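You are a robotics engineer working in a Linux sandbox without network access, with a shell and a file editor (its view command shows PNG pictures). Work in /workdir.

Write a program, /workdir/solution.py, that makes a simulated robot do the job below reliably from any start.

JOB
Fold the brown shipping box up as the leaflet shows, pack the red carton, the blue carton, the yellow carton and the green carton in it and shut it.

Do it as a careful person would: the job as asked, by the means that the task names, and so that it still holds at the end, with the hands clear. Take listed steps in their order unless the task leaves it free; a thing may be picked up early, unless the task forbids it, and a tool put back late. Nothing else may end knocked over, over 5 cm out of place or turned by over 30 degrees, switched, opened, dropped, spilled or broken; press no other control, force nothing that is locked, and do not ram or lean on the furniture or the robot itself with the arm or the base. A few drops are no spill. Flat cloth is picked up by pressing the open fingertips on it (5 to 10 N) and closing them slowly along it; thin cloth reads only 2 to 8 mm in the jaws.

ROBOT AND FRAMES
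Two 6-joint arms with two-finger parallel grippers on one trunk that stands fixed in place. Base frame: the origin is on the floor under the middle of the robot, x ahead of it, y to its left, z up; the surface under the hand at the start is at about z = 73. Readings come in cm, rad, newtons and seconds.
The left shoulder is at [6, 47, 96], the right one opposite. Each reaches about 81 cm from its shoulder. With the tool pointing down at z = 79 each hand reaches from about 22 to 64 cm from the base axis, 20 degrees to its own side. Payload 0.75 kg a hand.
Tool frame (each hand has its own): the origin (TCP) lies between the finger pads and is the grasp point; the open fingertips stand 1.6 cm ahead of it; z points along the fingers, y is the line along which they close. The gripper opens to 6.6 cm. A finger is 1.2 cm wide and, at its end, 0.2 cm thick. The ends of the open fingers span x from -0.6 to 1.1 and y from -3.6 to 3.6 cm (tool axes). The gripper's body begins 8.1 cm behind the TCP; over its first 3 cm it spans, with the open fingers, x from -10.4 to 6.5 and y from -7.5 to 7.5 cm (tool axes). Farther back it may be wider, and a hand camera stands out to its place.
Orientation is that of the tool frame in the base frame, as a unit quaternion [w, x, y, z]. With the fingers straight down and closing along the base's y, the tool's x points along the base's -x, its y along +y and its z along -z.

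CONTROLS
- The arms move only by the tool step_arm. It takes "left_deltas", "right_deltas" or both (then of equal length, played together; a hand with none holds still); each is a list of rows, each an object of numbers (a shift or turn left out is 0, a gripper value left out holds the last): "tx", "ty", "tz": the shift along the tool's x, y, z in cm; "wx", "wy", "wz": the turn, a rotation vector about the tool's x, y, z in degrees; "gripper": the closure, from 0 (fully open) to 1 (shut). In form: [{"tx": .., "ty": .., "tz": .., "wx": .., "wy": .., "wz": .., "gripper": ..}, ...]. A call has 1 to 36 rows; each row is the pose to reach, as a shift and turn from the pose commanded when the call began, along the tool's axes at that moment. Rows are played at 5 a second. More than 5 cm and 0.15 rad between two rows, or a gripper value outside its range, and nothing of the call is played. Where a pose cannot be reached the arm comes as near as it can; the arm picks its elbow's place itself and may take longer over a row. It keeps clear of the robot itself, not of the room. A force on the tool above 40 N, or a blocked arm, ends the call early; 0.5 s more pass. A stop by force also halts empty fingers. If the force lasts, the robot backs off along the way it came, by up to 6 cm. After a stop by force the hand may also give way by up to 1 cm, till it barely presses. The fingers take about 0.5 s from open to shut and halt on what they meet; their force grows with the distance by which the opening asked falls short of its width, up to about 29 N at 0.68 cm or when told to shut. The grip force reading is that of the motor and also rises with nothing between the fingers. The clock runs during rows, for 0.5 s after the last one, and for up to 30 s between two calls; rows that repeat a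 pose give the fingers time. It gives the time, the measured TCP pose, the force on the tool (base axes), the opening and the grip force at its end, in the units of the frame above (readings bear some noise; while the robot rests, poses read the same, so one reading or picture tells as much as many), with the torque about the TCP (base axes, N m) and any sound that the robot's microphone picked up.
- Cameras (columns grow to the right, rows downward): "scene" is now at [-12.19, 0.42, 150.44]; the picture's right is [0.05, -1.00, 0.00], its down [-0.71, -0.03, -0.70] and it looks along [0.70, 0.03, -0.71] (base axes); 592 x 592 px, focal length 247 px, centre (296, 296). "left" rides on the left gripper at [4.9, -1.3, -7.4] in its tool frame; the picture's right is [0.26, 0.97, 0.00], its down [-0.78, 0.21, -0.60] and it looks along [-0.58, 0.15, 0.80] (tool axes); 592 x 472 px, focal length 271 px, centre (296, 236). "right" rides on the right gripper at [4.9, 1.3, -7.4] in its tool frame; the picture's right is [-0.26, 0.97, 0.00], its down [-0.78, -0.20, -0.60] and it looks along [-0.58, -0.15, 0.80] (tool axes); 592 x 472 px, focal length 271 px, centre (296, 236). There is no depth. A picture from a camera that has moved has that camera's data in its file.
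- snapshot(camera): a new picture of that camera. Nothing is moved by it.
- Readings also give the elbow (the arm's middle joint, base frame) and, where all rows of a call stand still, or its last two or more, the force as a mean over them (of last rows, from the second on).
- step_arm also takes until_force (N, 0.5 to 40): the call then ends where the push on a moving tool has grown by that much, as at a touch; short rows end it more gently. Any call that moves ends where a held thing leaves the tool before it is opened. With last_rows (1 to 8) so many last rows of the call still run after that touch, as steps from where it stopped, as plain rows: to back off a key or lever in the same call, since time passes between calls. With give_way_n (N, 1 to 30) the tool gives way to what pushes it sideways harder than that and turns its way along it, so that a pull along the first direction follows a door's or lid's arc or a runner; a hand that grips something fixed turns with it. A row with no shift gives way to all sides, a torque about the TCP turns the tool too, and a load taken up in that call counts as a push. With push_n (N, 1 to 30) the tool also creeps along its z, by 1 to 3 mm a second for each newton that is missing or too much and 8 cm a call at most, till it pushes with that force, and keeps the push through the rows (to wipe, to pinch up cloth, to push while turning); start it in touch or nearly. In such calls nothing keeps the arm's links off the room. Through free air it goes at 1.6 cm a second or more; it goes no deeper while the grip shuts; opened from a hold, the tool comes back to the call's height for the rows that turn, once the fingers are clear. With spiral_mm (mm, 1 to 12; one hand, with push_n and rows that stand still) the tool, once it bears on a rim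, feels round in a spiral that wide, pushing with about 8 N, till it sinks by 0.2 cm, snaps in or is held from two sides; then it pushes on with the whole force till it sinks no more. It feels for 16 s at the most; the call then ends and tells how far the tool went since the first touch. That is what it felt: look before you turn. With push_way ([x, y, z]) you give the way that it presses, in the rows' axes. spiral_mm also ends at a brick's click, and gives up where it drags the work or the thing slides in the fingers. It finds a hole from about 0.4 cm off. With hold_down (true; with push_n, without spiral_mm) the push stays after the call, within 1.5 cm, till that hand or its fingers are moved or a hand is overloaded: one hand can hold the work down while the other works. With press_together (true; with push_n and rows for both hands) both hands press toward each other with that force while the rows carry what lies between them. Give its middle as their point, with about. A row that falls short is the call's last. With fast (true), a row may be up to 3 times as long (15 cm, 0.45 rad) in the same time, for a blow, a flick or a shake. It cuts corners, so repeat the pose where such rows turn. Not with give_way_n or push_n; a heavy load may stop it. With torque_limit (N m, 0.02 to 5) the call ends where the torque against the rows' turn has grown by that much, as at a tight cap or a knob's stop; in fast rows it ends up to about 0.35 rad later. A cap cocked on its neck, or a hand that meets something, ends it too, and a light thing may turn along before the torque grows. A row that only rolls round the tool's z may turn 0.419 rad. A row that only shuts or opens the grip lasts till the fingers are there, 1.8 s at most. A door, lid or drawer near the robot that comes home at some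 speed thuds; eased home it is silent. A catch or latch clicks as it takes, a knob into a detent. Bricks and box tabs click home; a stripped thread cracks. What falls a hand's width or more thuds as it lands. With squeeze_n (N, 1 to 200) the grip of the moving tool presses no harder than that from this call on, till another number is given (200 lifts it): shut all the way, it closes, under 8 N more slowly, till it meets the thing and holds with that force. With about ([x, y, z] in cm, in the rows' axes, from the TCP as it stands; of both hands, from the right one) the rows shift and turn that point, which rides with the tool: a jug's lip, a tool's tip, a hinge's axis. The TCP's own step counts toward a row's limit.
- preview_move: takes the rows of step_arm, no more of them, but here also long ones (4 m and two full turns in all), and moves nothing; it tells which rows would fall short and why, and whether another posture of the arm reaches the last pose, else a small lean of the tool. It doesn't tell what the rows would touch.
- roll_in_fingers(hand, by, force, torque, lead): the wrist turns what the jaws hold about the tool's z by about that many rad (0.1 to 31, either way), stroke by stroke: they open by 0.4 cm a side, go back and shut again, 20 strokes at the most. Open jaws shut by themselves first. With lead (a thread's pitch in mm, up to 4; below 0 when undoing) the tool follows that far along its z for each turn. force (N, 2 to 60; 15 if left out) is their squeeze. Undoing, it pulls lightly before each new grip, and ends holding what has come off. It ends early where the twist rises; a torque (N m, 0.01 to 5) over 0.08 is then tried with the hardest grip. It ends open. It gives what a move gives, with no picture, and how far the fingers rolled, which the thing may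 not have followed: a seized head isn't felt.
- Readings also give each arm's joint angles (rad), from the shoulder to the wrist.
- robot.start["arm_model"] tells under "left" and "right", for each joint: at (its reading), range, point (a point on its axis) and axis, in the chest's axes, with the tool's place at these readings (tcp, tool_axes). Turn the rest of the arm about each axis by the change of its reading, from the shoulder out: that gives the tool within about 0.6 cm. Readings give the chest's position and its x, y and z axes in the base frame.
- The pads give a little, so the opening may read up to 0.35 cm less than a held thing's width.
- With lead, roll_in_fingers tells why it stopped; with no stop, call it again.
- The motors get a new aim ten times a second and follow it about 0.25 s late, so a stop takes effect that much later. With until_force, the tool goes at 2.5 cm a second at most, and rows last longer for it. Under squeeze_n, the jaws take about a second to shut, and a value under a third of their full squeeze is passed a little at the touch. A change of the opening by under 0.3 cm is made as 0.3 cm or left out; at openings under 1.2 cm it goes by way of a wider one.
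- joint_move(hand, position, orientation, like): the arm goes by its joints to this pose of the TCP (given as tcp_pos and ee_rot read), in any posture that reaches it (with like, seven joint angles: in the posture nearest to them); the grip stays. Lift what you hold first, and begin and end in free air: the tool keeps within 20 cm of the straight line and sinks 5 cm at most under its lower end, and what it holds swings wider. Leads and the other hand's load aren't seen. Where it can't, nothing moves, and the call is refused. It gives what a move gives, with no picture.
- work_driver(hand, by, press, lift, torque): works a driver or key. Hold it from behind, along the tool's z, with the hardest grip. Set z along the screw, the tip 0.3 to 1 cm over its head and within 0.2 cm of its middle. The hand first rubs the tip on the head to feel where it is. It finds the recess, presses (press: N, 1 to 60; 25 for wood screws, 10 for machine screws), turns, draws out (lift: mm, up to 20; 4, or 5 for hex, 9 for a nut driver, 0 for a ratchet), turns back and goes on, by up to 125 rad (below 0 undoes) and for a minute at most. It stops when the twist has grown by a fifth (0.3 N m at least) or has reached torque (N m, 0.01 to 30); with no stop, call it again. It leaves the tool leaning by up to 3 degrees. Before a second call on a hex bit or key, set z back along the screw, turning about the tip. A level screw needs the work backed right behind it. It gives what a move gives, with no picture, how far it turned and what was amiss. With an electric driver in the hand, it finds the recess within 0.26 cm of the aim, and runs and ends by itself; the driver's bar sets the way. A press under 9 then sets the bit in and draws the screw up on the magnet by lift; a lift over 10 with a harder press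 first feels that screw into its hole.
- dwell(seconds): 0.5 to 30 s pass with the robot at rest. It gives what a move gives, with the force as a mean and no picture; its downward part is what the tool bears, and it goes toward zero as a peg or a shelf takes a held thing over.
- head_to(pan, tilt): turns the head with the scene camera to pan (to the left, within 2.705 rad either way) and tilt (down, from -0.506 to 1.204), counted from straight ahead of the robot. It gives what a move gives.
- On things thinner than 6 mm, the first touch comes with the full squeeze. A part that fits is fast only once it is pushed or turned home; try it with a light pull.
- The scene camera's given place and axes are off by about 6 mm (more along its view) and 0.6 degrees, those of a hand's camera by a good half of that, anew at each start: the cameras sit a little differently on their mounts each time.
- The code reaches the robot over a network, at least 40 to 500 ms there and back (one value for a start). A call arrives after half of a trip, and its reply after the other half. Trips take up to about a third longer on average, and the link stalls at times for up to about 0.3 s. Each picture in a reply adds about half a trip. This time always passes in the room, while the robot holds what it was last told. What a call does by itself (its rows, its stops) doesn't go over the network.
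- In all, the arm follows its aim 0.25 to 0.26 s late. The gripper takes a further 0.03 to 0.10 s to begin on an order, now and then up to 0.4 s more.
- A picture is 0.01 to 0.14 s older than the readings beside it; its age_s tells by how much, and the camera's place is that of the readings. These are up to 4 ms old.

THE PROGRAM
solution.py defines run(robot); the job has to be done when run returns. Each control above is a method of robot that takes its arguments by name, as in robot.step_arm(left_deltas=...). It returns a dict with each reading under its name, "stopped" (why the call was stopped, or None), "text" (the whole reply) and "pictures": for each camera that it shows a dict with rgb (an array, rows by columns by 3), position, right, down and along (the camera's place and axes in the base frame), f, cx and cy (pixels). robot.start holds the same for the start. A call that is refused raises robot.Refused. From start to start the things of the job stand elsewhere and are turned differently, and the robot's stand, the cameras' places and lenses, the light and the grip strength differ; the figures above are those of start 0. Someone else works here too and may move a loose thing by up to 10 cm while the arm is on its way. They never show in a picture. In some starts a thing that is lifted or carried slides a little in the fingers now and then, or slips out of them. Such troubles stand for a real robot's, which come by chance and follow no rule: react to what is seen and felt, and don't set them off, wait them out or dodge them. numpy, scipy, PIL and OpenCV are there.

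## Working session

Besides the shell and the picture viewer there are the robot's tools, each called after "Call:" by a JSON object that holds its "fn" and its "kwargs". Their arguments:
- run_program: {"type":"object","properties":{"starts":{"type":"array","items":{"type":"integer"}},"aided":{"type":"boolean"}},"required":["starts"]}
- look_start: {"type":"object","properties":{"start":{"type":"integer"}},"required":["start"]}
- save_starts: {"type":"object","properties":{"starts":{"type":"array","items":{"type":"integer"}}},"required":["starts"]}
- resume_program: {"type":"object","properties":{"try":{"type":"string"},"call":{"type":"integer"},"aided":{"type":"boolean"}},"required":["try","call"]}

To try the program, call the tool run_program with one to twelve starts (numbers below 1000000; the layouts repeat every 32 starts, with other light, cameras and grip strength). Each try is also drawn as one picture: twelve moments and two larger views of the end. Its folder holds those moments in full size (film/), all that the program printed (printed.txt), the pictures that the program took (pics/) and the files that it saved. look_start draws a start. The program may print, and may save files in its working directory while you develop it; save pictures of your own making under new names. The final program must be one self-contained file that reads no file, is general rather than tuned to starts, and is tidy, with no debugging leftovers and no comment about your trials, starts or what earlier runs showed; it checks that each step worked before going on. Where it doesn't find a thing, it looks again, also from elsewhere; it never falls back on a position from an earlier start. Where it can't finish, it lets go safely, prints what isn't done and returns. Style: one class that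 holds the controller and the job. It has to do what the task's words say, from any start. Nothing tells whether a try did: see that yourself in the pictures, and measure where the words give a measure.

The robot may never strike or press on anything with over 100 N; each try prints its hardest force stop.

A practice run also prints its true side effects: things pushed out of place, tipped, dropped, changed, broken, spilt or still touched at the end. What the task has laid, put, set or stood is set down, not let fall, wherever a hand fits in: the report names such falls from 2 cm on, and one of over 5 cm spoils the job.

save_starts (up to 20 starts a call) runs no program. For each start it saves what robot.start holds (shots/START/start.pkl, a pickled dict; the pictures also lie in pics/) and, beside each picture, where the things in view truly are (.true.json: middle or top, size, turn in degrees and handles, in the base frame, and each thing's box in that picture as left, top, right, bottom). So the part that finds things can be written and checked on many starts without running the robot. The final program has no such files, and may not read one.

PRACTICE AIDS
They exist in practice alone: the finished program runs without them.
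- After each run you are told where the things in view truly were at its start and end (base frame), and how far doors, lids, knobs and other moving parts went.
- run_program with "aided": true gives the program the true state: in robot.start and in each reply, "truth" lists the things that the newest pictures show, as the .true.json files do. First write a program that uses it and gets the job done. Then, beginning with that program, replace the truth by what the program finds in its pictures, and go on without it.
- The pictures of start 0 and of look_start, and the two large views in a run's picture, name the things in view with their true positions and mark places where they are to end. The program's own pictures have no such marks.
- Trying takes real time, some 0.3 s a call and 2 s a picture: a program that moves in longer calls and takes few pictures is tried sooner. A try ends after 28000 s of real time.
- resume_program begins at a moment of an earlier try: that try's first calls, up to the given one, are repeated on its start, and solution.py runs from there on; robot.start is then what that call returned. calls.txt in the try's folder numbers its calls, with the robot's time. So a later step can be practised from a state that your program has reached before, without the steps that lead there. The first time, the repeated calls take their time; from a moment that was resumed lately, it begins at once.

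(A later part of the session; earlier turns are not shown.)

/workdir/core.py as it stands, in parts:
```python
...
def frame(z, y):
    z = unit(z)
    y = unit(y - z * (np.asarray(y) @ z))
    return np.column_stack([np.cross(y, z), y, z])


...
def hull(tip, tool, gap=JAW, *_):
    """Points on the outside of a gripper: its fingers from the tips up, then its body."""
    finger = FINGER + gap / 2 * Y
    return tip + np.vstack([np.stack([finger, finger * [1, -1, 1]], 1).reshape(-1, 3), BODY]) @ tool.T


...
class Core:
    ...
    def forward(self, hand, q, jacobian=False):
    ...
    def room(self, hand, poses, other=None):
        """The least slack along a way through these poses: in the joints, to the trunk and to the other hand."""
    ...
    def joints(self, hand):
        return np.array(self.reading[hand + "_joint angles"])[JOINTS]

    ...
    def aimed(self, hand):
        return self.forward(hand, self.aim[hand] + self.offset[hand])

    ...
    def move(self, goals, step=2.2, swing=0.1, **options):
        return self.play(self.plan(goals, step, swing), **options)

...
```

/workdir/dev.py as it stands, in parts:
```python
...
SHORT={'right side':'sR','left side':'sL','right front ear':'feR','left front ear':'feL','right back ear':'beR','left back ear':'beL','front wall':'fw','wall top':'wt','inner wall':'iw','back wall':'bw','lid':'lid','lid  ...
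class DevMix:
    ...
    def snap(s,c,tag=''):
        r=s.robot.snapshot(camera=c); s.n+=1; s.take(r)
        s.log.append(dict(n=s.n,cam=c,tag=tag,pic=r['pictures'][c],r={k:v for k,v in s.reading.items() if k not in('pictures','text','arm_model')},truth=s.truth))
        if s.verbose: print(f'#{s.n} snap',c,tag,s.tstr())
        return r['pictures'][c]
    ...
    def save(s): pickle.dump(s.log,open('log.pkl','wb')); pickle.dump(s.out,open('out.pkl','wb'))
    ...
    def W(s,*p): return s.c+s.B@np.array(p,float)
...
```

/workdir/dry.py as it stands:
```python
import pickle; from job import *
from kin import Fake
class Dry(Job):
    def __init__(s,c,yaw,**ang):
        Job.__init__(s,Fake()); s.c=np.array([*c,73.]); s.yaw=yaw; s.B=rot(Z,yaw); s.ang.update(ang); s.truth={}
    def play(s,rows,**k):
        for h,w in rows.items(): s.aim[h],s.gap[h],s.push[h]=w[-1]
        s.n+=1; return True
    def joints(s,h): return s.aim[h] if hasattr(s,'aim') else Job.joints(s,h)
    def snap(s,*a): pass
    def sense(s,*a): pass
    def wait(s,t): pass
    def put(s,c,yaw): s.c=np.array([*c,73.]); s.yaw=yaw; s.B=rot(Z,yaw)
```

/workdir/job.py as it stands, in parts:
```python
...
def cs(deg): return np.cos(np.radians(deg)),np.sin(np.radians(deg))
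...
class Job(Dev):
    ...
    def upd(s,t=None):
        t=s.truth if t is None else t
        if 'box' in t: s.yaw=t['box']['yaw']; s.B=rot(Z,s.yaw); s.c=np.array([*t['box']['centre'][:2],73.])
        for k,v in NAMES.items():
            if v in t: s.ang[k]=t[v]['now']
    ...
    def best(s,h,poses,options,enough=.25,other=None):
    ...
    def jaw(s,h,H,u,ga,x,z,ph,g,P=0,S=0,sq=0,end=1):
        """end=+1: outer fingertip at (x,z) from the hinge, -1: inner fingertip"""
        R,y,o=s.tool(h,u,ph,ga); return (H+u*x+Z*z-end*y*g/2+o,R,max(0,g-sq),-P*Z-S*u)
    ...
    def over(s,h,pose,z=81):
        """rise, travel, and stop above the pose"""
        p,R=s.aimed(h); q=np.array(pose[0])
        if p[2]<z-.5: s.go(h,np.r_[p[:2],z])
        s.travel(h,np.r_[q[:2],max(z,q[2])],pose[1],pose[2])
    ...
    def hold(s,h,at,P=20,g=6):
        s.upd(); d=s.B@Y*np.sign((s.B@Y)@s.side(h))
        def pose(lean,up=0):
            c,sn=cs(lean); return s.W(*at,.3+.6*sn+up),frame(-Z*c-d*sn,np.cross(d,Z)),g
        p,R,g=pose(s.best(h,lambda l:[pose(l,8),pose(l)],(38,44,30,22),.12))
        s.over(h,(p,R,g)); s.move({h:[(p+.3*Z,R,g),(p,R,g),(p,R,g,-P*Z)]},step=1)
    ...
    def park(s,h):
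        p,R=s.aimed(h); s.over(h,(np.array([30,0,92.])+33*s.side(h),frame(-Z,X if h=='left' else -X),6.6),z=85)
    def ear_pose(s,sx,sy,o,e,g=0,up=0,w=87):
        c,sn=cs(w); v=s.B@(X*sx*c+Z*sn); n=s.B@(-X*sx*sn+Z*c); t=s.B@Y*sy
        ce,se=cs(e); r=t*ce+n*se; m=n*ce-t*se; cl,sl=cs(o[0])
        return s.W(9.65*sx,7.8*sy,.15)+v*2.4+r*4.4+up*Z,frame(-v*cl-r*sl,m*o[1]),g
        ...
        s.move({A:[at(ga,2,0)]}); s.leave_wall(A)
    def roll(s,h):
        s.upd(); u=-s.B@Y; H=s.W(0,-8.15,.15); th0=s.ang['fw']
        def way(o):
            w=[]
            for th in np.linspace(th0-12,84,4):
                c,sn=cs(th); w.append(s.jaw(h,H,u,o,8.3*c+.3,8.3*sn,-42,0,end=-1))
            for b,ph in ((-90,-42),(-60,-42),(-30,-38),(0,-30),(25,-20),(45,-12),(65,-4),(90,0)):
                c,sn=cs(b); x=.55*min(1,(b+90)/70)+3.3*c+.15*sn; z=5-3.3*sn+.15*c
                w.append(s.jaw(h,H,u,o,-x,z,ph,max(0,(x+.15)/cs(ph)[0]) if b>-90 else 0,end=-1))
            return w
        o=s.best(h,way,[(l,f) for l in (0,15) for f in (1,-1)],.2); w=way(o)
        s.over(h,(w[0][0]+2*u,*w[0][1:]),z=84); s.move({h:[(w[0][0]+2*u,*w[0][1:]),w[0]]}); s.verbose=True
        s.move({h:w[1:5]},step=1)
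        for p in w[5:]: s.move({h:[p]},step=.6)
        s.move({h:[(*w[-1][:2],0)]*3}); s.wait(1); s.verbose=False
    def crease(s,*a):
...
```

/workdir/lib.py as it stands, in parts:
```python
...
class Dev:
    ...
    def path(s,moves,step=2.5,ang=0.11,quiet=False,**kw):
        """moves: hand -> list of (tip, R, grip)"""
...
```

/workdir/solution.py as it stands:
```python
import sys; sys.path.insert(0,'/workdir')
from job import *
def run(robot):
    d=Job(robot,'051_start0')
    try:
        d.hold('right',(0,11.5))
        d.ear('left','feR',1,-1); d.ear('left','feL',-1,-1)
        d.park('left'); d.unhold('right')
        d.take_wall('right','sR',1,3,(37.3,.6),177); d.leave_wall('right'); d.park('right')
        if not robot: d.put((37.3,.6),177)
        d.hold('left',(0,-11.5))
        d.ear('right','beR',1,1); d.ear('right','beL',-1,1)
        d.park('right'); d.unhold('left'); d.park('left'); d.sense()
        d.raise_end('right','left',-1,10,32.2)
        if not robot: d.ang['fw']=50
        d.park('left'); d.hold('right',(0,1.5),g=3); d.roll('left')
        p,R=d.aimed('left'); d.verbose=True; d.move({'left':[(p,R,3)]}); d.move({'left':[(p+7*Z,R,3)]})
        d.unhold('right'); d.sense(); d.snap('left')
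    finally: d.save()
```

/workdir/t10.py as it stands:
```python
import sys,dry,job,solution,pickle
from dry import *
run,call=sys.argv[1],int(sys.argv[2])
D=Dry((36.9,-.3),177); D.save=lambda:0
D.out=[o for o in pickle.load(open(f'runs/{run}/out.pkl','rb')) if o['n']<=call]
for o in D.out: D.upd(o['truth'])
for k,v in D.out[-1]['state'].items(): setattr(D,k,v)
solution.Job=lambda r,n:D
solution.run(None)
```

```bash
cd /workdir && python3 - <<'E'
s=open('/workdir/job.py').read()
a=s.index("    def ear_pose"); b=s.index("        o_=''")
s=s[:a]+'''    def ear_pose(s,sx,sy,o,e,g=0,up=0,w=87,place=None):
        c,sn=cs(w); v=s.B@(X*sx*c+Z*sn); n=s.B@(-X*sx*sn+Z*c); t=s.B@Y*sy
        ce,se=cs(e); r=t*ce+n*se; m=n*ce-t*se; cl,sl=cs(o[0]); cp,sp=cs(e if place is None else place)
        return s.W(9.65*sx,7.8*sy,.15)+v*2.4+(t*cp+n*sp)*4.4+up*Z,frame(-v*cl-r*sl,m*o[1]),g
    def ear(s,h,key,sx,sy,top=154):
        s.upd(); place=s.ang[key]; e0=max(place,-5); w=88
        o=s.best(h,lambda o:[s.ear_pose(sx,sy,o,e0,4,4,w,place),s.ear_pose(sx,sy,o,e0,4,0,w,place)]+[s.ear_pose(sx,sy,o,e) for e in np.linspace(e0,top,4)]+[s.ear_pose(sx,sy,o,90,3,4)],[(l,f) for l in (0,-10,10) for f in (1,-1)],.2)
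        at=lambda *a,**k:s.ear_pose(sx,sy,o,*a,**k)
        s.over(h,at(e0,4,4,w,place)); s.move({h:[at(e0,4,4,w,place),at(e0,4,0,w,place)]}); s.move({h:[at(e0,2,0,w,place),at(e0,0,0,w)]},step=.6)
'''+s[b:]
open('/workdir/job.py','w').write(s)
E
python3 t10.py 051_start0 169 | grep -v '{}' | cut -c1-230
```

```text
   option 38 [0.42]
   option (0, -1) [-1.    0.22]
   held  45:-38/93 90:-38/93 120:-38/93 154:-38/93 
   option (0, -1) [-1.15  0.24]
   held  45:-32/90 90:-32/90 120:-32/90 154:-32/90 
   option 22 [0.23]
   option 38 [0.53]
   option (0, 1) [ 0.1  -0.06 -0.06 -0.06 -0.02 -0.02]
   held  45:-38/93 90:-38/93 120:-38/93 154:-38/93 
   option (-10, 1) [ 0.06 -0.34  0.08 -0.53 -5.52 -2.41]
   held  45:-33/90 90:-33/90 120:-33/90 154:-33/90 
   option 22 [0.23]
   option (0, 1) [0.46]
   option 38 [0.39]
   option (15, 1) [-0.07 -2.67 -0.   -1.81]
       (0, 1) j4=0.64 b14.5 h16.0 | j4=0.64 b14.4 h14.8 | j4=0.63 b14.3 h13.3 | j4=0.62 b14.2 h11.2 | j4=0.61 b14.2 h10.2 | j4=0.59 b14.2 h8.7 | j4=0.55 b14.1 h7.1 | j4=0.53 b13.9 h4.7 | j1=0.54 b13.7 h2.6 | j1=0.50 b13.5 h1.7 | j
       (0, -1) j5=0.44 b10.4 h16.0 | j5=0.34 b10.4 h14.8 | j5=0.26 b10.3 h13.3 | j5=0.18 b10.2 h11.2 | j5=0.15 b10.2 h10.2 | j5=0.17 b10.2 h8.7 | j5=0.05 b10.1 h7.1 | j5=0.00! b9.9 h4.9 | j5=0.00! b9.9 h2.5 | j5=0.00! b10.4 h1.8 |
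       (15, 1) j4=0.43 b11.1 h15.8 | j4=0.39 b11.4 h14.4 | j4=0.36 b11.5 h12.8 | j4=0.32 b11.4 h11.0 | j4=0.31 b11.4 h10.1 | j4=0.30 b11.3 h8.7 | j4=0.23 b11.2 h6.7 | j4=0.15 b11.2 h4.5 | j4=0.27 b10.9 h2.8 | j4=0.43 b10.7 h2.1 | 
       (15, -1) j4=0.43 b6.6 h15.8 | j4=0.39 b6.6 h14.4 | j4=0.36 b6.5 h12.8 | j4=0.32 b6.6 h11.0 | j4=0.30 b6.7 h10.1 | j4=0.30 b6.4 h8.7 | j4=0.22 b6.3 h6.7 | j5=0.00! b6.5 h4.9 | j5=0.00! b7.5 h3.9 | j5=0.00! b9.0 h2.7 | j5=0.0Traceback (most recent call last):
  File "/workdir/t10.py", line 9, in <module>
    solution.run(None)
    ~~~~~~~~~~~~^^^^^^
  File "/workdir/solution.py", line 16, in run
    d.park('left'); d.hold('right',(0,1.5),g=3); d.roll('left')
                                                 ~~~~~~^^^^^^^^
  File "/workdir/job.py", line 202, in roll
    o=s.best(h,way,[(l,f) for l in (0,15) for f in (1,-1)],.2); w=way(o)
  File "/workdir/job.py", line 30, in best
    if ms[k]<0: raise Failure('no option')
                ^^^^^^^^^^^^^^^^^^^^^^^^^^
core.Failure: no option
```

```bash
cd /workdir && python3 - <<'E'
s=open('/workdir/job.py').read()
s=s.replace("o=s.best(h,way,[(l,f) for l in (0,15) for f in (1,-1)],.2); w=way(o)","o=s.best(h,lambda o:way(o)[:9],[(l,f) for l in (0,15) for f in (1,-1)],.2); w=way(o); A=HANDS[h=='left']")
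s=s.replace("        for p in w[5:]: s.move({h:[p]},step=.6)\n","""        for k,p in enumerate(w[5:]):
            s.move({h:[p]},step=.6)
            if k==3: q,R=s.aimed(A); s.move({A:[(q,R),(q-12*R[:,2],R)]})
""")
open('/workdir/job.py','w').write(s)
E
sed -i "s/d.hold('right',(0,1.5),g=3)/d.hold('right',(0,2.5),g=2)/; s/d.unhold('right'); d.sense(); d.snap/d.sense(); d.snap/" solution.py; python3 t10.py 051_start0 169 | grep option | cut -c1-230 | tail -2
```

```text
   option 38 [0.39]
   option (0, 1) [0.26]
```

Call:
{"fn": "resume_program", "kwargs": {"try": "051_start0", "call": 169, "aided": true}}

```text
start 0: the program ran to its end; ended at 577 s after 108 calls; force stops 2, the hardest at 40 N; side effects: none; picture: runs/052_start0/film.png
truly, at the start (base frame, cm): brown shipping box middle [43.1, 3.1, 73.1], turned 161.0 degrees; red carton middle [51.0, 33.5, 74.2], turned -124.0 degrees; brown shipping box inside top [43.1, 3.0, 73.3], turned 161.0 degrees; blue carton middle [40.9, 43.4, 74.2], turned 110.0 degrees; yellow carton middle [37.6, -35.3, 73.9], turned 110.0 degrees; green carton middle [61.9, -40.6, 74.1], turned -74.0 degrees; brown shipping box lid middle [36.3, -16.4, 73.1], turned to 0.0 degrees (shut 90.0, open 0.0); brown shipping box back wall middle [39.6, -6.9, 73.1], turned to -0.0 degrees (shut 90.0, open 0.0); brown shipping box left lid wing middle [46.6, -20.3, 73.1], turned to 0.0 degrees (shut 90.0, open 0.0); brown shipping box right front ear middle [35.3, 17.2, 73.1], turned to -0.0 degrees (shut 90.0, open 0.0); brown shipping box lid flap middle [33.1, -25.4, 73.1], turned to 0.0 degrees (shut 90.0, open 0.0); brown shipping box left back ear middle [51.0, -10.8, 73.1], turned to 0.0 degrees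 (shut 90.0, open 0.0); brown shipping box right lid wing middle [25.8, -13.0, 73.1], turned to 0.0 degrees (shut 90.0, open 0.0); brown shipping box wall top middle [47.5, 15.7, 73.1], turned to -0.0 degrees (shut 90.0, open 0.0); brown shipping box front wall middle [46.6, 13.1, 73.1], turned to -0.0 degrees (shut 90.0, open 0.0); brown shipping box inner wall middle [48.4, 18.2, 73.1], turned to -0.0 degrees (shut 90.0, open 0.0)
truly, at the end (base frame, cm): brown shipping box middle [37.3, 0.5, 73.1], turned 177.0 degrees; red carton middle [51.0, 33.5, 74.2], turned -124.0 degrees; brown shipping box inside top [37.3, 0.3, 73.3], turned 177.0 degrees; blue carton middle [40.9, 43.4, 74.2], turned 110.0 degrees; yellow carton middle [38.3, -37.7, 73.9], turned 100.0 degrees; brown shipping box left front ear middle [44.7, 8.2, 75.8], turned to 83.9 degrees (shut 90.0, open 0.0); brown shipping box front wall middle [37.9, 11.0, 73.2], turned to 0.0 degrees (shut 90.0, open 0.0); brown shipping box right front ear middle [30.3, 10.4, 75.8], turned to 54.9 degrees (shut 90.0, open 0.0); brown shipping box inner wall middle [38.2, 15.8, 75.0], turned to 0.3 degrees (shut 90.0, open 0.0); brown shipping box wall top middle [38.1, 13.7, 73.4], turned to 37.8 degrees (shut 90.0, open 0.0); brown shipping box back wall middle [36.7, -10.1, 73.2], turned to 0.0 degrees (shut 90.0, open 0.0); brown shipping box left back ear middle [44.0, -7.9, 75.7], turned to 86.0 degrees (shut 90.0, open 0.0); brown shipping box right back ear middle [29.6, -7.1, 75.8], turned to 86.3 degrees (shut 90.0, open 0.0); brown shipping box left side middle [47.1, -0.1, 75.6], turned to 85.5 degrees (shut 90.0, open 0.0); brown shipping box right side middle [27.4, 1.0, 75.6], turned to 83.4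 degrees (shut 90.0, open 0.0); brown shipping box lid middle [36.1, -20.1, 73.2], turned to -0.0 degrees (shut 90.0, open 0.0)
truly, parts that move: brown shipping box lid turns from 90 (shut) to 0 (open) degrees: 0 at the start, -0.4 to 0.5 on the way, -0 at the end; brown shipping box back wall turns from 90 (shut) to 0 (open) degrees: -0 at the start, -1.3 to 2.1 on the way, 0 at the end; brown shipping box left lid wing turns from 90 (shut) to 0 (open) degrees: 0 at the start, 0 to 1.2 on the way, 1.1 at the end; brown shipping box right front ear turns from 90 (shut) to 0 (open) degrees: -0 at the start, -71.6 to 94.1 on the way, 54.9 at the end; brown shipping box lid flap turns from 90 (shut) to 0 (open) degrees: 0 at the start, 0 to 0.5 on the way, 0.4 at the end; brown shipping box left back ear turns from 90 (shut) to 0 (open) degrees: 0 at the start, -65.2 to 151.4 on the way, 86 at the end; brown shipping box right lid wing turns from 90 (shut) to 0 (open) degrees: 0 at the start, 0 to 0.6 on the way, 0.6 at the end; brown shipping box wall top turns from 90 (shut) to 0 (open) degrees: -0 at the start, -0 to 37.9 on the way, 37.8 at the end
3.38 -6.42  9.24] e[ 0.37 -0.04  0.15] F[ 4. -3.  2.] w4.6/0 | [37.3, 0.2, 73.1] 176.0 t0 sR=90 sL=86 feR=55 feL=84 beR=86 beL=86 fw=1 wt=38
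   sense top 252 [37.3, 0.2, 73.1] 176.0 t0 sR=90 sL=86 feR=55 beR=86 beL=86 fw=1 wt=38
#253 L[  3.37 -15.9   12.09] e[-0.02  0.02  0.34] F[-4.  2. -4.] w4.6/0 | [37.3, 0.2, 73.1] 176.0 t0 sR=90 feR=55 beR=86 beL=86 fw=1 wt=38
   sense  257 [37.2, 0.4, 73.2] 177.0 t0 sR=90 feR=55 feL=84 beR=86 beL=86 fw=1 wt=38
   option 38 [0.39]
   option (0, 1) [0.27]
  !! 262 stopped in row 7 (left hand): the force on the tool passed its limit at 40 N (the readings []
#263 L[ 0.01 -8.38  8.35] e[ 0.01 -0.09 -0.1 ] F[ 4. -2.  2.] w0.0/22 | [37.3, 0.5, 73.1] 177.0 t0 sR=83 sL=86 feR=55 feL=84 beR=86 beL=86 wt=38
#264 L[ 0.15 -7.4   7.07] e[ 0.15 -0.05 -0.15] F[ 5. -3.  1.] w2.6/0 | [37.3, 0.5, 73.1] 177.0 t0 sR=83 sL=86 feR=55 feL=84 beR=86 beL=86 wt=38
#265 L[-0.14 -6.76  5.56] e[-0.14 -0.16 -0.04] F[ 4. -3.  2.] w4.3/0 | [37.3, 0.5, 73.1] 177.0 t0 sR=83 sL=86 feR=55 feL=84 beR=86 beL=86 wt=38
#266 L[ 0.08 -6.47  4.  ] e[ 0.08 -0.17 -0.14] F[ 3. -3.  2.] w4.6/0 | [37.3, 0.5, 73.1] 177.0 t0 sR=83 sL=86 feR=55 feL=84 beR=86 beL=86 wt=38
#267 L[ 0.04 -6.54  3.14] e[ 0.04 -0.12 -0.07] F[ 4. -4.  2.] w4.0/0 | [37.3, 0.5, 73.1] 177.0 t0 sR=83 sL=86 feR=55 feL=84 beR=86 beL=86 wt=38
#268 R[-0.5  10.05 10.43] e[-0.33 -0.    0.16] F[-3. -4. -3.] w2.0/0 | [37.3, 0.5, 73.1] 177.0 t0 sR=83 sL=86 feR=55 feL=84 beR=86 beL=86 wt=38
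#269 L[ 0.08 -6.89  2.53] e[ 0.08 -0.16 -0.06] F[ 4. -5.  0.] w3.3/0 | [37.3, 0.5, 73.1] 177.0 t0 sR=83 sL=86 feR=55 feL=84 beR=86 beL=86 wt=38
#270 L[-0.   -7.41  1.98] e[-0.   -0.22 -0.16] F[ 4. -5.  1.] w2.3/0 | [37.3, 0.5, 73.1] 177.0 t0 sR=83 sL=86 feR=55 feL=84 beR=86 beL=86 wt=38
#271 L[-0.11 -8.02  1.66] e[-0.11 -0.15 -0.19] F[ 4. -4.  1.] w1.0/0 | [37.3, 0.5, 73.1] 177.0 t0 sR=83 sL=86 feR=55 feL=84 beR=86 beL=86 wt=38
#272 L[-0.12 -8.06  1.64] e[-0.12 -0.19 -0.21] F[ 3. -4.  2.] w0.0/23 | [37.3, 0.5, 73.1] 177.0 t0 sR=83 sL=86 feR=55 feL=84 beR=86 beL=86 wt=38
#274 L[-0.13 -8.05  1.59] e[-0.13 -0.18 -0.26] F[ 3. -4.  1.] w3.0/0 | [37.3, 0.5, 73.1] 177.0 t0 sR=83 sL=86 feR=55 feL=84 beR=86 beL=86 wt=38
#275 L[-0.03 -8.04  8.25] e[-0.03 -0.16 -0.6 ] F[-0. -0. -4.] w3.0/0 | [37.3, 0.5, 73.1] 177.0 t0 sR=83 sL=86 feR=55 feL=84 beR=86 beL=86 wt=38
   sense  276 [37.3, 0.5, 73.1] 177.0 t0 sR=83 sL=86 feR=55 beR=86 beL=86 wt=38
#277 snap left  [37.3, 0.5, 73.1] 177.0 t0 sR=83 sL=86 feR=55 feL=84 beR=86 beL=86 wt=38
```

```bash
cd /workdir && cut -c1-230 runs/052_start0/printed.txt | head -34
```

```text
   option 38 [0.42]
   option (0, -1) [-1.03  0.22]
  !! 178 stopped in row 7 (left hand): the force on the tool passed its limit at 40 N (the readings []
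   held  45:47/90 90:91/92 120:94/94 154:94/95 [40.5, 5.8, 73.1] -180.0 t0 sR=95 feR=94 beR=-38 beL=-33
   sense  182 [40.6, 5.2, 73.2] 179.0 t0 sR=95 feR=94 beR=-38 beL=-33
   option (0, -1) [-0.69  0.13 -0.86  0.1  -0.35  0.07]
   held  45:41/86 90:86/87 120:116/86 154:148/84 [38.9, 0.0, 73.2] -172.0 t1 sR=94 sL=84 feL=148 beR=-38 beL=-33
   sense  194 [38.1, -1.6, 73.1] -169.0 t0 sR=94 sL=86 feR=94 feL=84 beR=-38 beL=-33
   option 22 [0.23]
   sense carried 202 [37.2, 0.6, 73.9] 177.0 t3 sR=94 sL=86 feR=94 feL=84 beR=-38
   sense  205 [37.2, 0.6, 73.2] 177.0 t0 sR=94 sL=86 feR=94 feL=84 beR=-38 beL=-33
   option 38 [0.53]
   option (0, 1) [ 0.1  -0.06 -0.06 -0.06 -0.02 -0.02]
   held  45:44/87 90:87/85 120:118/83 154:152/81 [37.3, 0.5, 73.2] 177.0 t0 sR=81 sL=86 feR=55 feL=84 beR=152
   sense  220 [37.3, 0.5, 73.2] 177.0 t0 sR=84 sL=86 feR=55 feL=84 beR=86
   option (-10, 1) [ 0.06 -0.33  0.09 -0.52 -5.08 -2.39]
   held  45:45/86 90:90/85 120:119/84 154:151/84 [37.2, 0.5, 73.2] 177.0 t0 sR=84 sL=84 feR=55 feL=84 beR=86 beL=151 wL=1
   sense  232 [37.2, 0.5, 73.2] 177.0 t0 sR=84 sL=86 feR=55 feL=84 beR=86 beL=86
   sense  238 [37.2, 0.5, 73.2] 177.0 t0 feR=55 beR=86 wL=1
   option 22 [0.2]
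   option (0, 1) [0.46]
#243 R[9.38 3.44 5.08] e[-0.27  0.11  0.11] F[-2. -5. -3.] w0.2/29 L[  2.81 -17.96   3.21] e[-0.19  0.2   0.25] F[ 4. -2.  2.] w4.6/0 | [37.2, 0.3, 75.4] 177.0 t6 sR=87 feR=55 feL=84 beR=86 beL=86 bw=1
   sense tilted 244 [37.2, 0.3, 75.4] 177.0 t6 sR=87 feR=55 feL=84 beR=86 beL=86 bw=1
#245 snap left  [37.2, 0.3, 75.4] 177.0 t6 sR=87 feR=55 feL=84 beR=86 beL=86 bw=1
#246 L[  2.94 -14.68   3.07] e[-0.07  0.18  0.11] F[ 3. -2.  2.] w4.6/0 | [37.2, 0.3, 75.4] 177.0 t6 sR=87 feR=55 feL=84 beR=86 beL=86 bw=1
#247 R[9.41 2.93 2.74] e[-0.25  0.12  0.37] F[-1.  3. 15.] w0.2/29 L[  2.88 -13.95   4.25] e[-0.13 -0.12 -0.01] F[ 4. -5.  2.] w4.7/1 | [37.4, 0.4, 73.4] 177.0 t2 sR=87 feR=55 feL=84 beR=86 beL=86 fw=8 wt=15 iw=13 bw=2
#248 L[  2.93 -12.76   5.92] e[-0.08 -0.79 -0.9 ] F[ -2.  -5. -11.] w4.7/4 | [37.4, 0.4, 73.4] 177.0 t2 sR=83 feR=57 feL=84 beR=86 beL=86 fw=15 wt=36 iw=13 bw=2
#249 L[ 3.33 -9.09  8.66] e[0.32 0.08 0.02] F[ 1. -1. -2.] w4.6/0 | [37.3, 0.2, 73.1] 176.0 t0 sR=89 feR=55 feL=84 beR=86 beL=86 fw=1 wt=38
#250 L[ 3.38 -6.42  9.24] e[ 0.37 -0.04  0.15] F[ 4. -3.  2.] w4.6/0 | [37.3, 0.2, 73.1] 176.0 t0 sR=90 sL=86 feR=55 feL=84 beR=86 beL=86 fw=1 wt=38
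   sense top 252 [37.3, 0.2, 73.1] 176.0 t0 sR=90 sL=86 feR=55 beR=86 beL=86 fw=1 wt=38
#253 L[  3.37 -15.9   12.09] e[-0.02  0.02  0.34] F[-4.  2. -4.] w4.6/0 | [37.3, 0.2, 73.1] 176.0 t0 sR=90 feR=55 beR=86 beL=86 fw=1 wt=38
   sense  257 [37.2, 0.4, 73.2] 177.0 t0 sR=90 feR=55 feL=84 beR=86 beL=86 fw=1 wt=38
   option 38 [0.39]
   option (0, 1) [0.27]
```

```bash
cd /workdir && cat > t11.py <<'E'
from dry import *
d=Dry((36.8,.4),177)
for cy in (.4,5):
  d.put((36.8,cy),177)
  for xl,xr in ((-6,6),(6,-6)):
    u=-d.B@Y
    for ol in [(l,f) for l in (-10,0,15) for f in (1,-1)]:
        pl=d.jaw('left',d.W(xl,-8.15,0),u,ol,-.35,2,0,.9,end=0); pl0=d.jaw('left',d.W(xl,-8.15,0),u,ol,3,7,-42,0,end=0)
        ml=d.room('left',[pl0,pl])
        if ml<.1: continue
        res=[]
        for ph in (25,40):
          for o in [(l,f) for l in (-15,0,15) for f in (1,-1)]:
            at=lambda z:d.jaw('right',d.W(xr,-8.15,0),u,o,-.5,z,ph,0,end=0)
            res.append((round(float(d.room('right',[at(8),at(5)],hull(*pl))),2),ph,o))
        print(cy,xl,ol,round(ml,2),sorted(res)[::-1][:3])
E
python3 t11.py
```

```text
0.4 -6 (-10, 1) 0.18 [(0.29, 25, (15, 1)), (0.13, 25, (15, -1)), (0.04, 40, (0, -1))]
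0.4 -6 (0, 1) 0.3 [(0.14, 25, (15, 1)), (0.13, 25, (15, -1)), (0.03, 40, (15, 1))]
0.4 -6 (15, 1) 0.28 [(0.03, 40, (15, 1)), (-0.02, 40, (0, 1)), (-0.02, 25, (15, -1))]
0.4 6 (-10, 1) 0.47 [(-0.15, 40, (0, 1)), (-0.15, 40, (0, -1)), (-0.16, 25, (15, 1))]
0.4 6 (0, 1) 0.44 [(-0.14, 25, (0, 1)), (-0.15, 40, (15, 1)), (-0.15, 40, (15, -1))]
0.4 6 (15, 1) 0.1 [(0.02, 40, (-15, -1)), (-0.05, 40, (0, -1)), (-0.12, 40, (-15, 1))]
5 -6 (-10, 1) 0.3 [(0.26, 25, (15, 1)), (0.16, 40, (15, 1)), (0.11, 25, (15, -1))]
5 -6 (0, 1) 0.4 [(0.16, 40, (15, 1)), (0.15, 25, (15, 1)), (0.11, 25, (15, -1))]
5 -6 (15, 1) 0.3 [(0.11, 40, (15, 1)), (-0.02, 40, (0, 1)), (-0.03, 25, (15, -1))]
5 6 (-10, 1) 0.56 [(-0.15, 40, (0, 1)), (-0.15, 40, (0, -1)), (-0.17, 40, (15, 1))]
5 6 (0, 1) 0.44 [(-0.15, 40, (15, 1)), (-0.15, 40, (15, -1)), (-0.15, 40, (0, 1))]
```

```bash
cd /workdir && python3 - <<'E'
s=open('/workdir/job.py').read()
s=s.replace("def roll(s,h):\n        s.upd(); u=-s.B@Y; H=s.W(0,-8.15,.15)","def roll(s,h,x0=0,fresh=True):\n        s.upd(); u=-s.B@Y; H=s.W(x0,-8.15,.15)")
s=s.replace("""if b>-90 else 0,end=-1))
""","""if b>-90 else 0,end=-1))
            if not fresh: w[:7]=[s.jaw(h,H,u,o,x,2.7,-35,6.6) for x in np.linspace(3.2,.3,7)]
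""")
open('/workdir/job.py','w').write(s)
E
cat > solution.py <<'E'
import sys; sys.path.insert(0,'/workdir')
from job import *
def run(robot):
    d=Job(robot,'044_start0'); h='left'; r='right'
    def fine(): print('     ',{v:d.truth[k]['now'] for k,v in SHORT.items() if k in d.truth and v in('sR','sL','feR','feL','fw','wt','iw')})
    try:
        if robot:
            o=[o for o in d.out if o['n']==234][0]; p,R=d.forward(r,o[r]['q']); p=p-TIP*R[:,2]; p0,R0=o['state']['sent'][r]; p1,R1=d.sent[r]
            d.sent[r]=(p+R@R0.T@(p1-p0),R@R0.T@R1); d.aim[r]=d.joints(r)
        d.park(h); d.hold(r,(-2.5,1.5),g=2); d.roll(h,-6,False); d.verbose=True; fine()
        p,R=d.aimed(h)
        u=-d.B@Y; H=d.W(6,-8.15,0)
        at=lambda o,z,P=0:d.jaw(r,H,u,o,-.5,z,25,0,P,end=0)
        o=d.best(r,lambda o:[at(o,8),at(o,5)],[(l,f) for l in (15,0) for f in (1,-1)],.2)
        d.over(r,at(o,8),z=83); d.move({r:[at(o,6),at(o,5.3)]},step=.5); fine()
        for P in (10,20,30): d.move({r:[at(o,5.1,P)]*2}); fine()
        d.move({h:[(p,R,1)]*2}); fine(); d.move({h:[(p,R,0)]*2}); fine()
        d.move({r:[at(o,6),at(o,9)]}); fine()
        d.move({h:[(p,R,3)]*2}); fine()
    finally: d.save()
E
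python3 t10.py 044_start0 242 | grep option
```

```text
   option 38 [0.38]
   option (15, 1) [ 0.14 -0.67  0.16 -2.6 ]
   option (15, -1) [-0.14 -0.04 -0.14 -0.15]Traceback (most recent call last):
  File "/workdir/t10.py", line 9, in <module>
    solution.run(None)
    ~~~~~~~~~~~~^^^^^^
  File "/workdir/solution.py", line 14, in run
    o=d.best(r,lambda o:[at(o,8),at(o,5)],[(l,f) for l in (15,0) for f in (1,-1)],.2)
  File "/workdir/job.py", line 30, in best
    if ms[k]<0: raise Failure('no option')
                ^^^^^^^^^^^^^^^^^^^^^^^^^^
core.Failure: no option
```

Call:
{"fn": "resume_program", "kwargs": {"try": "044_start0", "call": 242, "aided": true}}

```text
start 0: the program crashed; ended at 532 s after 17 calls; force stops 0; side effects: spares parcel front is still touched; spares parcel inner is still touched; picture: runs/053_start0/film.png
truly, at the start (base frame, cm): brown shipping box middle [43.1, 3.1, 73.1], turned 161.0 degrees; red carton middle [51.0, 33.5, 74.2], turned -124.0 degrees; brown shipping box inside top [43.1, 3.0, 73.3], turned 161.0 degrees; blue carton middle [40.9, 43.4, 74.2], turned 110.0 degrees; yellow carton middle [37.6, -35.3, 73.9], turned 110.0 degrees; green carton middle [61.9, -40.6, 74.1], turned -74.0 degrees; brown shipping box lid middle [36.3, -16.4, 73.1], turned to 0.0 degrees (shut 90.0, open 0.0); brown shipping box back wall middle [39.6, -6.9, 73.1], turned to -0.0 degrees (shut 90.0, open 0.0); brown shipping box left lid wing middle [46.6, -20.3, 73.1], turned to 0.0 degrees (shut 90.0, open 0.0); brown shipping box right front ear middle [35.3, 17.2, 73.1], turned to -0.0 degrees (shut 90.0, open 0.0); brown shipping box lid flap middle [33.1, -25.4, 73.1], turned to 0.0 degrees (shut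 90.0, open 0.0); brown shipping box left back ear middle [51.0, -10.8, 73.1], turned to 0.0 degrees (shut 90.0, open 0.0); brown shipping box right lid wing middle [25.8, -13.0, 73.1], turned to 0.0 degrees (shut 90.0, open 0.0); brown shipping box wall top middle [47.5, 15.7, 73.1], turned to -0.0 degrees (shut 90.0, open 0.0); brown shipping box front wall middle [46.6, 13.1, 73.1], turned to -0.0 degrees (shut 90.0, open 0.0); brown shipping box inner wall middle [48.4, 18.2, 73.1], turned to -0.0 degrees (shut 90.0, open 0.0)
truly, at the end (base frame, cm): brown shipping box middle [36.6, 0.3, 73.2], turned 176.0 degrees; red carton middle [51.0, 33.5, 74.2], turned -124.0 degrees; brown shipping box inside top [36.6, 0.1, 73.4], turned 176.0 degrees; blue carton middle [40.9, 43.4, 74.2], turned 110.0 degrees; yellow carton middle [37.4, -36.2, 73.9], turned 111.0 degrees; brown shipping box left front ear middle [43.9, 7.7, 75.7], turned to 90.0 degrees (shut 90.0, open 0.0); brown shipping box wall top middle [37.1, 8.1, 78.1], turned to 59.9 degrees (shut 90.0, open 0.0); brown shipping box inner wall middle [37.1, 7.8, 75.9], turned to 119.6 degrees (shut 90.0, open 0.0); brown shipping box front wall middle [37.1, 8.4, 75.6], turned to 90.5 degrees (shut 90.0, open 0.0); brown shipping box left side middle [46.3, -0.3, 75.6], turned to 87.9 degrees (shut 90.0, open 0.0); brown shipping box left back ear middle [43.3, -8.9, 75.8], turned to 69.9 degrees (shut 90.0, open 0.0); brown shipping box back wall middle [36.0, -10.3, 73.3], turned to -0.7 degrees (shut 90.0, open 0.0); brown shipping box right front ear middle [30.3, 8.5, 75.7], turned to 90.0 degrees (shut 90.0, open 0.0); brown shipping box right back ear middle [29.0, -7.7, 75.8], turned to 77.1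 degrees (shut 90.0, open 0.0); brown shipping box lid middle [35.3, -20.3, 73.2], turned to -0.1 degrees (shut 90.0, open 0.0); brown shipping box right side middle [26.9, 0.9, 75.6], turned to 87.9 degrees (shut 90.0, open 0.0)
truly, parts that move: brown shipping box lid turns from 90 (shut) to 0 (open) degrees: 0 at the start, -0.1 to 0 on the way, -0.1 at the end; brown shipping box back wall turns from 90 (shut) to 0 (open) degrees: -0 at the start, -0.7 to 0.1 on the way, -0.7 at the end; brown shipping box left lid wing turns from 90 (shut) to 0 (open) degrees: 0 at the start, 0 to 1.1 on the way, 1.1 at the end; brown shipping box right front ear turns from 90 (shut) to 0 (open) degrees: -0 at the start, -0 to 90 on the way, 90 at the end; brown shipping box lid flap turns from 90 (shut) to 0 (open) degrees: 0 at the start, 0 to 0 on the way, 0 at the end; brown shipping box left back ear turns from 90 (shut) to 0 (open) degrees: 0 at the start, 0 to 85.9 on the way, 69.9 at the end; brown shipping box right lid wing turns from 90 (shut) to 0 (open) degrees: 0 at the start, 0 to 0.5 on the way, 0.5 at the end; brown shipping box wall top turns from 90 (shut) to 0 (open) degrees: -0 at the start, -0 to 70 on the way, 59.9 at the end
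   option 38 [0.38]
   option (15, 1) [ 0.14 -0.67  0.16 -2.6 ]
#249 L[-6.15 -7.03  4.99] e[-0.16 -0.23  0.12] F[ 4. -6.  2.] w6.6/0 | [36.7, 1.3, 73.1] 177.0 t0 sR=81 sL=79 beR=77 beL=70 fw=73 wt=37 iw=60 wL=1
#250 L[-6.25 -6.61  5.07] e[-0.26 -0.29  0.2 ] F[ 5. -7.  5.] w6.6/0 | [36.7, 1.3, 73.1] 177.0 t0 sR=81 sL=79 beR=77 beL=70 fw=80 wt=36 iw=58 wL=1
#251 L[-6.24 -6.15  5.03] e[-0.24 -0.32  0.16] F[ 6. -9.  5.] w6.6/0 | [36.7, 1.3, 73.1] 177.0 t0 sR=81 sL=80 beR=77 beL=70 fw=89 wt=34 iw=57 wL=1
#252 L[-6.36 -6.68  4.43] e[-0.36 -0.3   0.15] F[ 5. -7.  6.] w4.6/1 | [36.8, 1.3, 73.1] 177.0 t0 sR=81 sL=81 beR=77 beL=70 fw=92 wt=33 iw=58 wL=1
#253 L[-6.47 -6.69  4.56] e[-0.47 -0.22  1.21] F[ 11. -15.  14.] w4.0/3 | [36.8, 1.3, 73.1] 177.0 t0 sR=81 sL=81 beR=77 beL=70 fw=92 wt=27 iw=69 wL=1
#254 R[-2.66  8.8  10.34] e[-0.16 -0.09  0.21] F[-4. -4. -3.] w1.9/0 | [36.9, 1.0, 73.1] 177.0 t0 sR=82 sL=82 beR=77 beL=70 fw=92 wt=29 iw=69 wL=1
#255 L[-6.64 -6.3   4.51] e[-0.64  0.46  1.76] F[ 6. -8. 15.] w3.6/8 | [36.9, 0.6, 73.1] 177.0 t0 sR=83 sL=83 beR=77 beL=70 fw=92 wt=23 iw=81 wL=1
#256 L[-6.41 -6.61  3.49] e[-0.41  0.59  1.19] F[ 4. -2.  8.] w2.4/2 | [36.8, 0.2, 73.1] 177.0 t0 sR=85 sL=85 beR=77 beL=70 fw=88 wt=46 iw=96 wL=1
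#257 L[-6.37 -7.15  3.35] e[-0.37  0.72  1.34] F[ 1. -1.  8.] w1.4/15 | [36.6, 0.4, 73.1] 176.0 t0 sR=87 sL=87 beR=77 beL=70 fw=89 wt=52 iw=111 wL=1
#258 L[-6.37 -7.27  3.15] e[-0.37  0.6   1.14] F[ 2. -2. 10.] w0.8/22 | [36.6, 0.3, 73.2] 176.0 t0 sR=88 sL=88 beR=77 beL=70 fw=90 wt=60 iw=120 wL=1
      {'sR': 87.9, 'sL': 87.9, 'fw': 90.5, 'wt': 59.9, 'iw': 119.6}
   option (15, -1) [-0.11 -0.04 -0.17 -0.16]
       (15, 1) j1=0.46 b3.5 h0.6 | j1=0.41 b2.6 h0.6
       (15, -1) j1=0.46 b3.4 h1.2 | j1=0.41 b0.4 h2.0
       (0, 1) j1=0.41 b5.4 h0.2 | j1=0.36 b5.3 h0.2
       (0, -1) j1=0.41 b5.8 h0.2 | j1=0.36 b2.8 h0.3
Traceback (most recent call last):
  File "solution.py", line 14, in run
    o=d.best(r,lambda o:[at(o,8),at(o,5)],[(l,f) for l in (15,0) for f in (1,-1)],.2)
  File "/workdir/job.py", line 30, in best
    if ms[k]<0: raise Failure('no option')
                ^^^^^^^^^^^^^^^^^^^^^^^^^^
core.Failure: no option
```

```bash
cd /workdir && cat > solution.py <<'E'
import sys; sys.path.insert(0,'/workdir')
from job import *
def run(robot):
    d=Job(robot,'053_start0'); h='left'; r='right'
    def fine(): print('     ',{v:d.truth[k]['now'] for k,v in SHORT.items() if k in d.truth and v in('sR','sL','feR','feL','fw','wt','iw')})
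    try:
        d.verbose=True; u=-d.B@Y; H=d.W(-6,-8.15,0)
        p,R=d.aimed(h); d.move({h:[(p,R,1.3)]*2}); p,R,_,_=d.jaw(h,H,u,(-8,1),-.35,2,0,0,end=0); d.move({h:[(p,R,1.3)]},swing=.05)
        d.move({h:[(p,R,0)]*2},squeeze_n=13); fine()
        d.upd(); H=d.W(6,-8.15,0)
        at=lambda o,z,P=0:d.jaw(r,H,u,o,-.55,z,25,0,P,end=0)
        o=d.best(r,lambda o:[at(o,8),at(o,5)],[(l,f) for l in (15,0) for f in (1,-1)],.2)
        d.over(r,at(o,8),z=83); d.move({r:[at(o,6.2),at(o,5.5)]},step=.5); fine()
        for P in (10,20,30): d.move({r:[at(o,5.1,P)]*2}); fine()
        d.snap(r)
        d.move({h:[(p,R,1)]*2}); fine(); d.move({h:[(p,R,0)]*2}); fine()
        d.move({r:[at(o,6),at(o,9)]}); fine()
        d.move({h:[(p,R,3)]*2}); fine()
    finally: d.save()
E
python3 t10.py 053_start0 259 | grep option
```

```text
   option (15, 1) [0.3]
```

Call:
{"fn": "resume_program", "kwargs": {"try": "053_start0", "call": 259, "aided": true}}

```text
start 0: the program ran to its end; ended at 556 s after 13 calls; force stops 0; side effects: spares parcel inner is still touched; picture: runs/054_start0/film.png
truly, at the start (base frame, cm): brown shipping box middle [43.1, 3.1, 73.1], turned 161.0 degrees; red carton middle [51.0, 33.5, 74.2], turned -124.0 degrees; brown shipping box inside top [43.1, 3.0, 73.3], turned 161.0 degrees; blue carton middle [40.9, 43.4, 74.2], turned 110.0 degrees; yellow carton middle [37.6, -35.3, 73.9], turned 110.0 degrees; green carton middle [61.9, -40.6, 74.1], turned -74.0 degrees; brown shipping box lid middle [36.3, -16.4, 73.1], turned to 0.0 degrees (shut 90.0, open 0.0); brown shipping box back wall middle [39.6, -6.9, 73.1], turned to -0.0 degrees (shut 90.0, open 0.0); brown shipping box left lid wing middle [46.6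, -20.3, 73.1], turned to 0.0 degrees (shut 90.0, open 0.0); brown shipping box right front ear middle [35.3, 17.2, 73.1], turned to -0.0 degrees (shut 90.0, open 0.0); brown shipping box lid flap middle [33.1, -25.4, 73.1], turned to 0.0 degrees (shut 90.0, open 0.0); brown shipping box left back ear middle [51.0, -10.8, 73.1], turned to 0.0 degrees (shut 90.0, open 0.0); brown shipping box right lid wing middle [25.8, -13.0, 73.1], turned to 0.0 degrees (shut 90.0, open 0.0); brown shipping box wall top middle [47.5, 15.7, 73.1], turned to -0.0 degrees (shut 90.0, open 0.0); brown shipping box front wall middle [46.6, 13.1, 73.1], turned to -0.0 degrees (shut 90.0, open 0.0); brown shipping box inner wall middle [48.4, 18.2, 73.1], turned to -0.0 degrees (shut 90.0, open 0.0)
truly, at the end (base frame, cm): brown shipping box middle [36.5, 0.1, 73.1], turned 176.0 degrees; red carton middle [51.0, 33.5, 74.2], turned -124.0 degrees; brown shipping box inside top [36.5, -0.1, 73.3], turned 176.0 degrees; blue carton middle [40.9, 43.4, 74.2], turned 110.0 degrees; yellow carton middle [37.4, -36.2, 73.9], turned 111.0 degrees; green carton middle [61.9, -40.6, 74.1], turned -74.0 degrees; brown shipping box left front ear middle [43.9, 7.5, 75.7], turned to 89.4 degrees (shut 90.0, open 0.0); brown shipping box inner wall middle [37.0, 6.7, 76.4], turned to 99.6 degrees (shut 90.0, open 0.0); brown shipping box wall top middle [37.1, 8.2, 78.2], turned to 51.2 degrees (shut 90.0, open 0.0); brown shipping box front wall middle [37.1, 8.3, 75.6], turned to 87.8 degrees (shut 90.0, open 0.0); brown shipping box left side middle [46.3, -0.5, 75.6], turned to 87.6 degrees (shut 90.0, open 0.0); brown shipping box right front ear middle [30.2, 8.4, 75.7], turned to 89.4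 degrees (shut 90.0, open 0.0); brown shipping box right side middle [26.8, 0.7, 75.6], turned to 87.6 degrees (shut 90.0, open 0.0); brown shipping box left back ear middle [43.2, -9.1, 75.7], turned to 70.0 degrees (shut 90.0, open 0.0); brown shipping box back wall middle [35.8, -10.5, 73.1], turned to -0.0 degrees (shut 90.0, open 0.0); brown shipping box left lid wing middle [46.2, -21.5, 73.2], turned to 1.1 degrees (shut 90.0, open 0.0)
truly, parts that move: brown shipping box lid turns from 90 (shut) to 0 (open) degrees: 0 at the start, -0.1 to 0 on the way, -0 at the end; brown shipping box back wall turns from 90 (shut) to 0 (open) degrees: -0 at the start, -0.7 to 0.1 on the way, -0 at the end; brown shipping box left lid wing turns from 90 (shut) to 0 (open) degrees: 0 at the start, 0 to 1.1 on the way, 1.1 at the end; brown shipping box right front ear turns from 90 (shut) to 0 (open) degrees: -0 at the start, -0 to 103.7 on the way, 89.4 at the end; brown shipping box lid flap turns from 90 (shut) to 0 (open) degrees: 0 at the start, 0 to 0 on the way, 0 at the end; brown shipping box left back ear turns from 90 (shut) to 0 (open) degrees: 0 at the start, 0 to 70 on the way, 70 at the end; brown shipping box right lid wing turns from 90 (shut) to 0 (open) degrees: 0 at the start, 0 to 0.5 on the way, 0.5 at the end; brown shipping box wall top turns from 90 (shut) to 0 (open) degrees: -0 at the start, -0 to 60.3 on the way, 51.2 at the end
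.09  0.06  0.31] F[ 1. -1.  5.] w0.8/18 | [36.5, -0.2, 73.2] 176.0 t0 sR=88 sL=88 feR=90 feL=90 beL=70 fw=90 wt=60 iw=120 wL=1
      {'sR': 87.9, 'sL': 87.9, 'feR': 90.0, 'feL': 90.0, 'fw': 90.5, 'wt': 59.9, 'iw': 119.5}
   option (15, 1) [0.33]
#263 R[ 6.04 -7.45 10.12] e[0.04 0.09 0.12] F[2. 7. 1.] w0.0/23 | [36.5, -0.3, 73.2] 176.0 t0 sR=88 sL=88 feR=90 feL=90 beL=70 fw=90 wt=60 iw=119 wL=1
#264 R[ 6.01 -7.49  5.8 ] e[0.01 0.05 0.16] F[-0. -3.  2.] w0.0/23 | [36.5, -0.3, 73.2] 176.0 t0 sR=88 sL=88 feR=90 feL=90 beL=70 fw=90 wt=60 iw=119
      {'sR': 87.9, 'sL': 87.9, 'feR': 90.0, 'feL': 90.0, 'fw': 90.5, 'wt': 60.1, 'iw': 119.4}
#265 R[ 6.23 -6.63  3.65] e[ 0.23  0.9  -1.59] F[-0. -1.  2.] w0.0/22 | [36.5, -0.3, 73.2] 176.0 t0 sR=88 sL=88 feR=90 feL=90 beL=70 fw=90 wt=60 iw=119
      {'sR': 87.9, 'sL': 87.9, 'feR': 90.0, 'feL': 90.0, 'fw': 90.5, 'wt': 60.1, 'iw': 119.3}
#266 R[ 6.69 -5.48  1.78] e[ 0.69  2.05 -3.46] F[ 0. -0.  2.] w0.0/22 | [36.5, -0.3, 73.2] 176.0 t0 sR=88 sL=88 feR=90 feL=90 beL=70 fw=90 wt=60 iw=119
      {'sR': 87.9, 'sL': 87.9, 'feR': 90.0, 'feL': 90.0, 'fw': 90.5, 'wt': 60.2, 'iw': 119.3}
#267 R[ 6.4  -4.78  1.14] e[ 0.4   2.75 -4.1 ] F[-4. -7.  9.] w0.0/22 | [36.5, -0.3, 73.1] 176.0 t0 sR=88 sL=88 feR=90 feL=90 beL=70 fw=90 wt=60 iw=119
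      {'sR': 87.9, 'sL': 87.9, 'feR': 90.0, 'feL': 90.0, 'fw': 90.5, 'wt': 60.2, 'iw': 119.3}
#268 snap right  [36.5, -0.3, 73.1] 176.0 t0 sR=88 sL=88 feR=90 feL=90 beR=77 beL=70 fw=90 wt=60 iw=119
#269 L[-6.14 -8.18  2.34] e[-0.07  0.12  0.26] F[ 5. -4.  2.] w1.1/4 | [36.5, -0.2, 73.1] 176.0 t0 sR=88 sL=88 feR=90 feL=90 beR=77 beL=70 fw=90 wt=59 iw=116
      {'sR': 87.7, 'sL': 87.8, 'feR': 89.8, 'feL': 89.8, 'fw': 90.1, 'wt': 59.0, 'iw': 115.9}
#270 L[-6.1  -8.21  2.35] e[-0.04  0.1   0.26] F[ 5. -3.  1.] w0.8/20 | [36.5, -0.3, 73.1] 176.0 t0 sR=88 sL=88 feR=90 feL=90 beR=77 beL=70 fw=90 wt=60 iw=119
      {'sR': 87.8, 'sL': 87.9, 'feR': 90.0, 'feL': 90.0, 'fw': 90.5, 'wt': 60.3, 'iw': 119.2}
#271 R[ 6.04 -7.53  8.95] e[ 0.04  0.01 -0.2 ] F[-1.  0. -3.] w0.0/23 | [36.5, -0.3, 73.2] 176.0 t0 sR=88 sL=88 feR=90 feL=90 beR=77 beL=70 fw=90 wt=60 iw=119 wL=1
      {'sR': 87.9, 'sL': 87.9, 'feR': 90.0, 'feL': 90.0, 'fw': 90.5, 'wt': 60.3, 'iw': 119.1}
#272 L[-6.12 -8.2   2.4 ] e[-0.06  0.11  0.32] F[ 5. -3.  2.] w3.0/0 | [36.5, 0.1, 73.1] 176.0 t0 sR=88 sL=88 feR=89 feL=89 beR=77 beL=70 fw=88 wt=51 iw=100 wL=1
      {'sR': 87.6, 'sL': 87.6, 'feR': 89.4, 'feL': 89.4, 'fw': 87.8, 'wt': 51.2, 'iw': 99.6}
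```

```bash
cd /workdir && cat > solution.py <<'E'
import sys; sys.path.insert(0,'/workdir')
from job import *
def run(robot):
    d=Job(robot,'054_start0'); h='left'; r='right'
    def fine(): print('     ',{v:d.truth[k]['now'] for k,v in SHORT.items() if k in d.truth and v in('sR','sL','fw','wt','iw')})
    try:
        d.verbose=True; p,R=d.aimed(h)
        def at(o,z,P=0):
            T=frame(d.B@np.array([-np.tan(np.radians(o[0])),-np.tan(np.radians(o[2])),-1]),d.B@X*o[1]); return d.W(6,-7.85,z),T,0,-P*Z
        o=d.best(r,lambda o:[at(o,8),at(o,5)],[(l,f,k) for k in (10,20) for l in (10,20) for f in (1,-1)],.2)
        d.over(r,at(o,8),z=83); d.move({r:[at(o,6.2),at(o,5.5)]},step=.5); d.snap(r)
        for P in (10,20,30): d.move({r:[at(o,5.2,P)]*2}); fine()
        d.move({h:[(p,R,1)]*2}); fine(); d.move({h:[(p,R,0)]*2}); fine()
        d.move({r:[at(o,6),at(o,9)]}); fine()
        d.move({h:[(p,R,3)]*2}); fine()
    finally: d.save()
E
python3 t10.py 054_start0 262 | grep option
```

```text
   option (20, 1, 10) [0.09 0.07 0.28]
```

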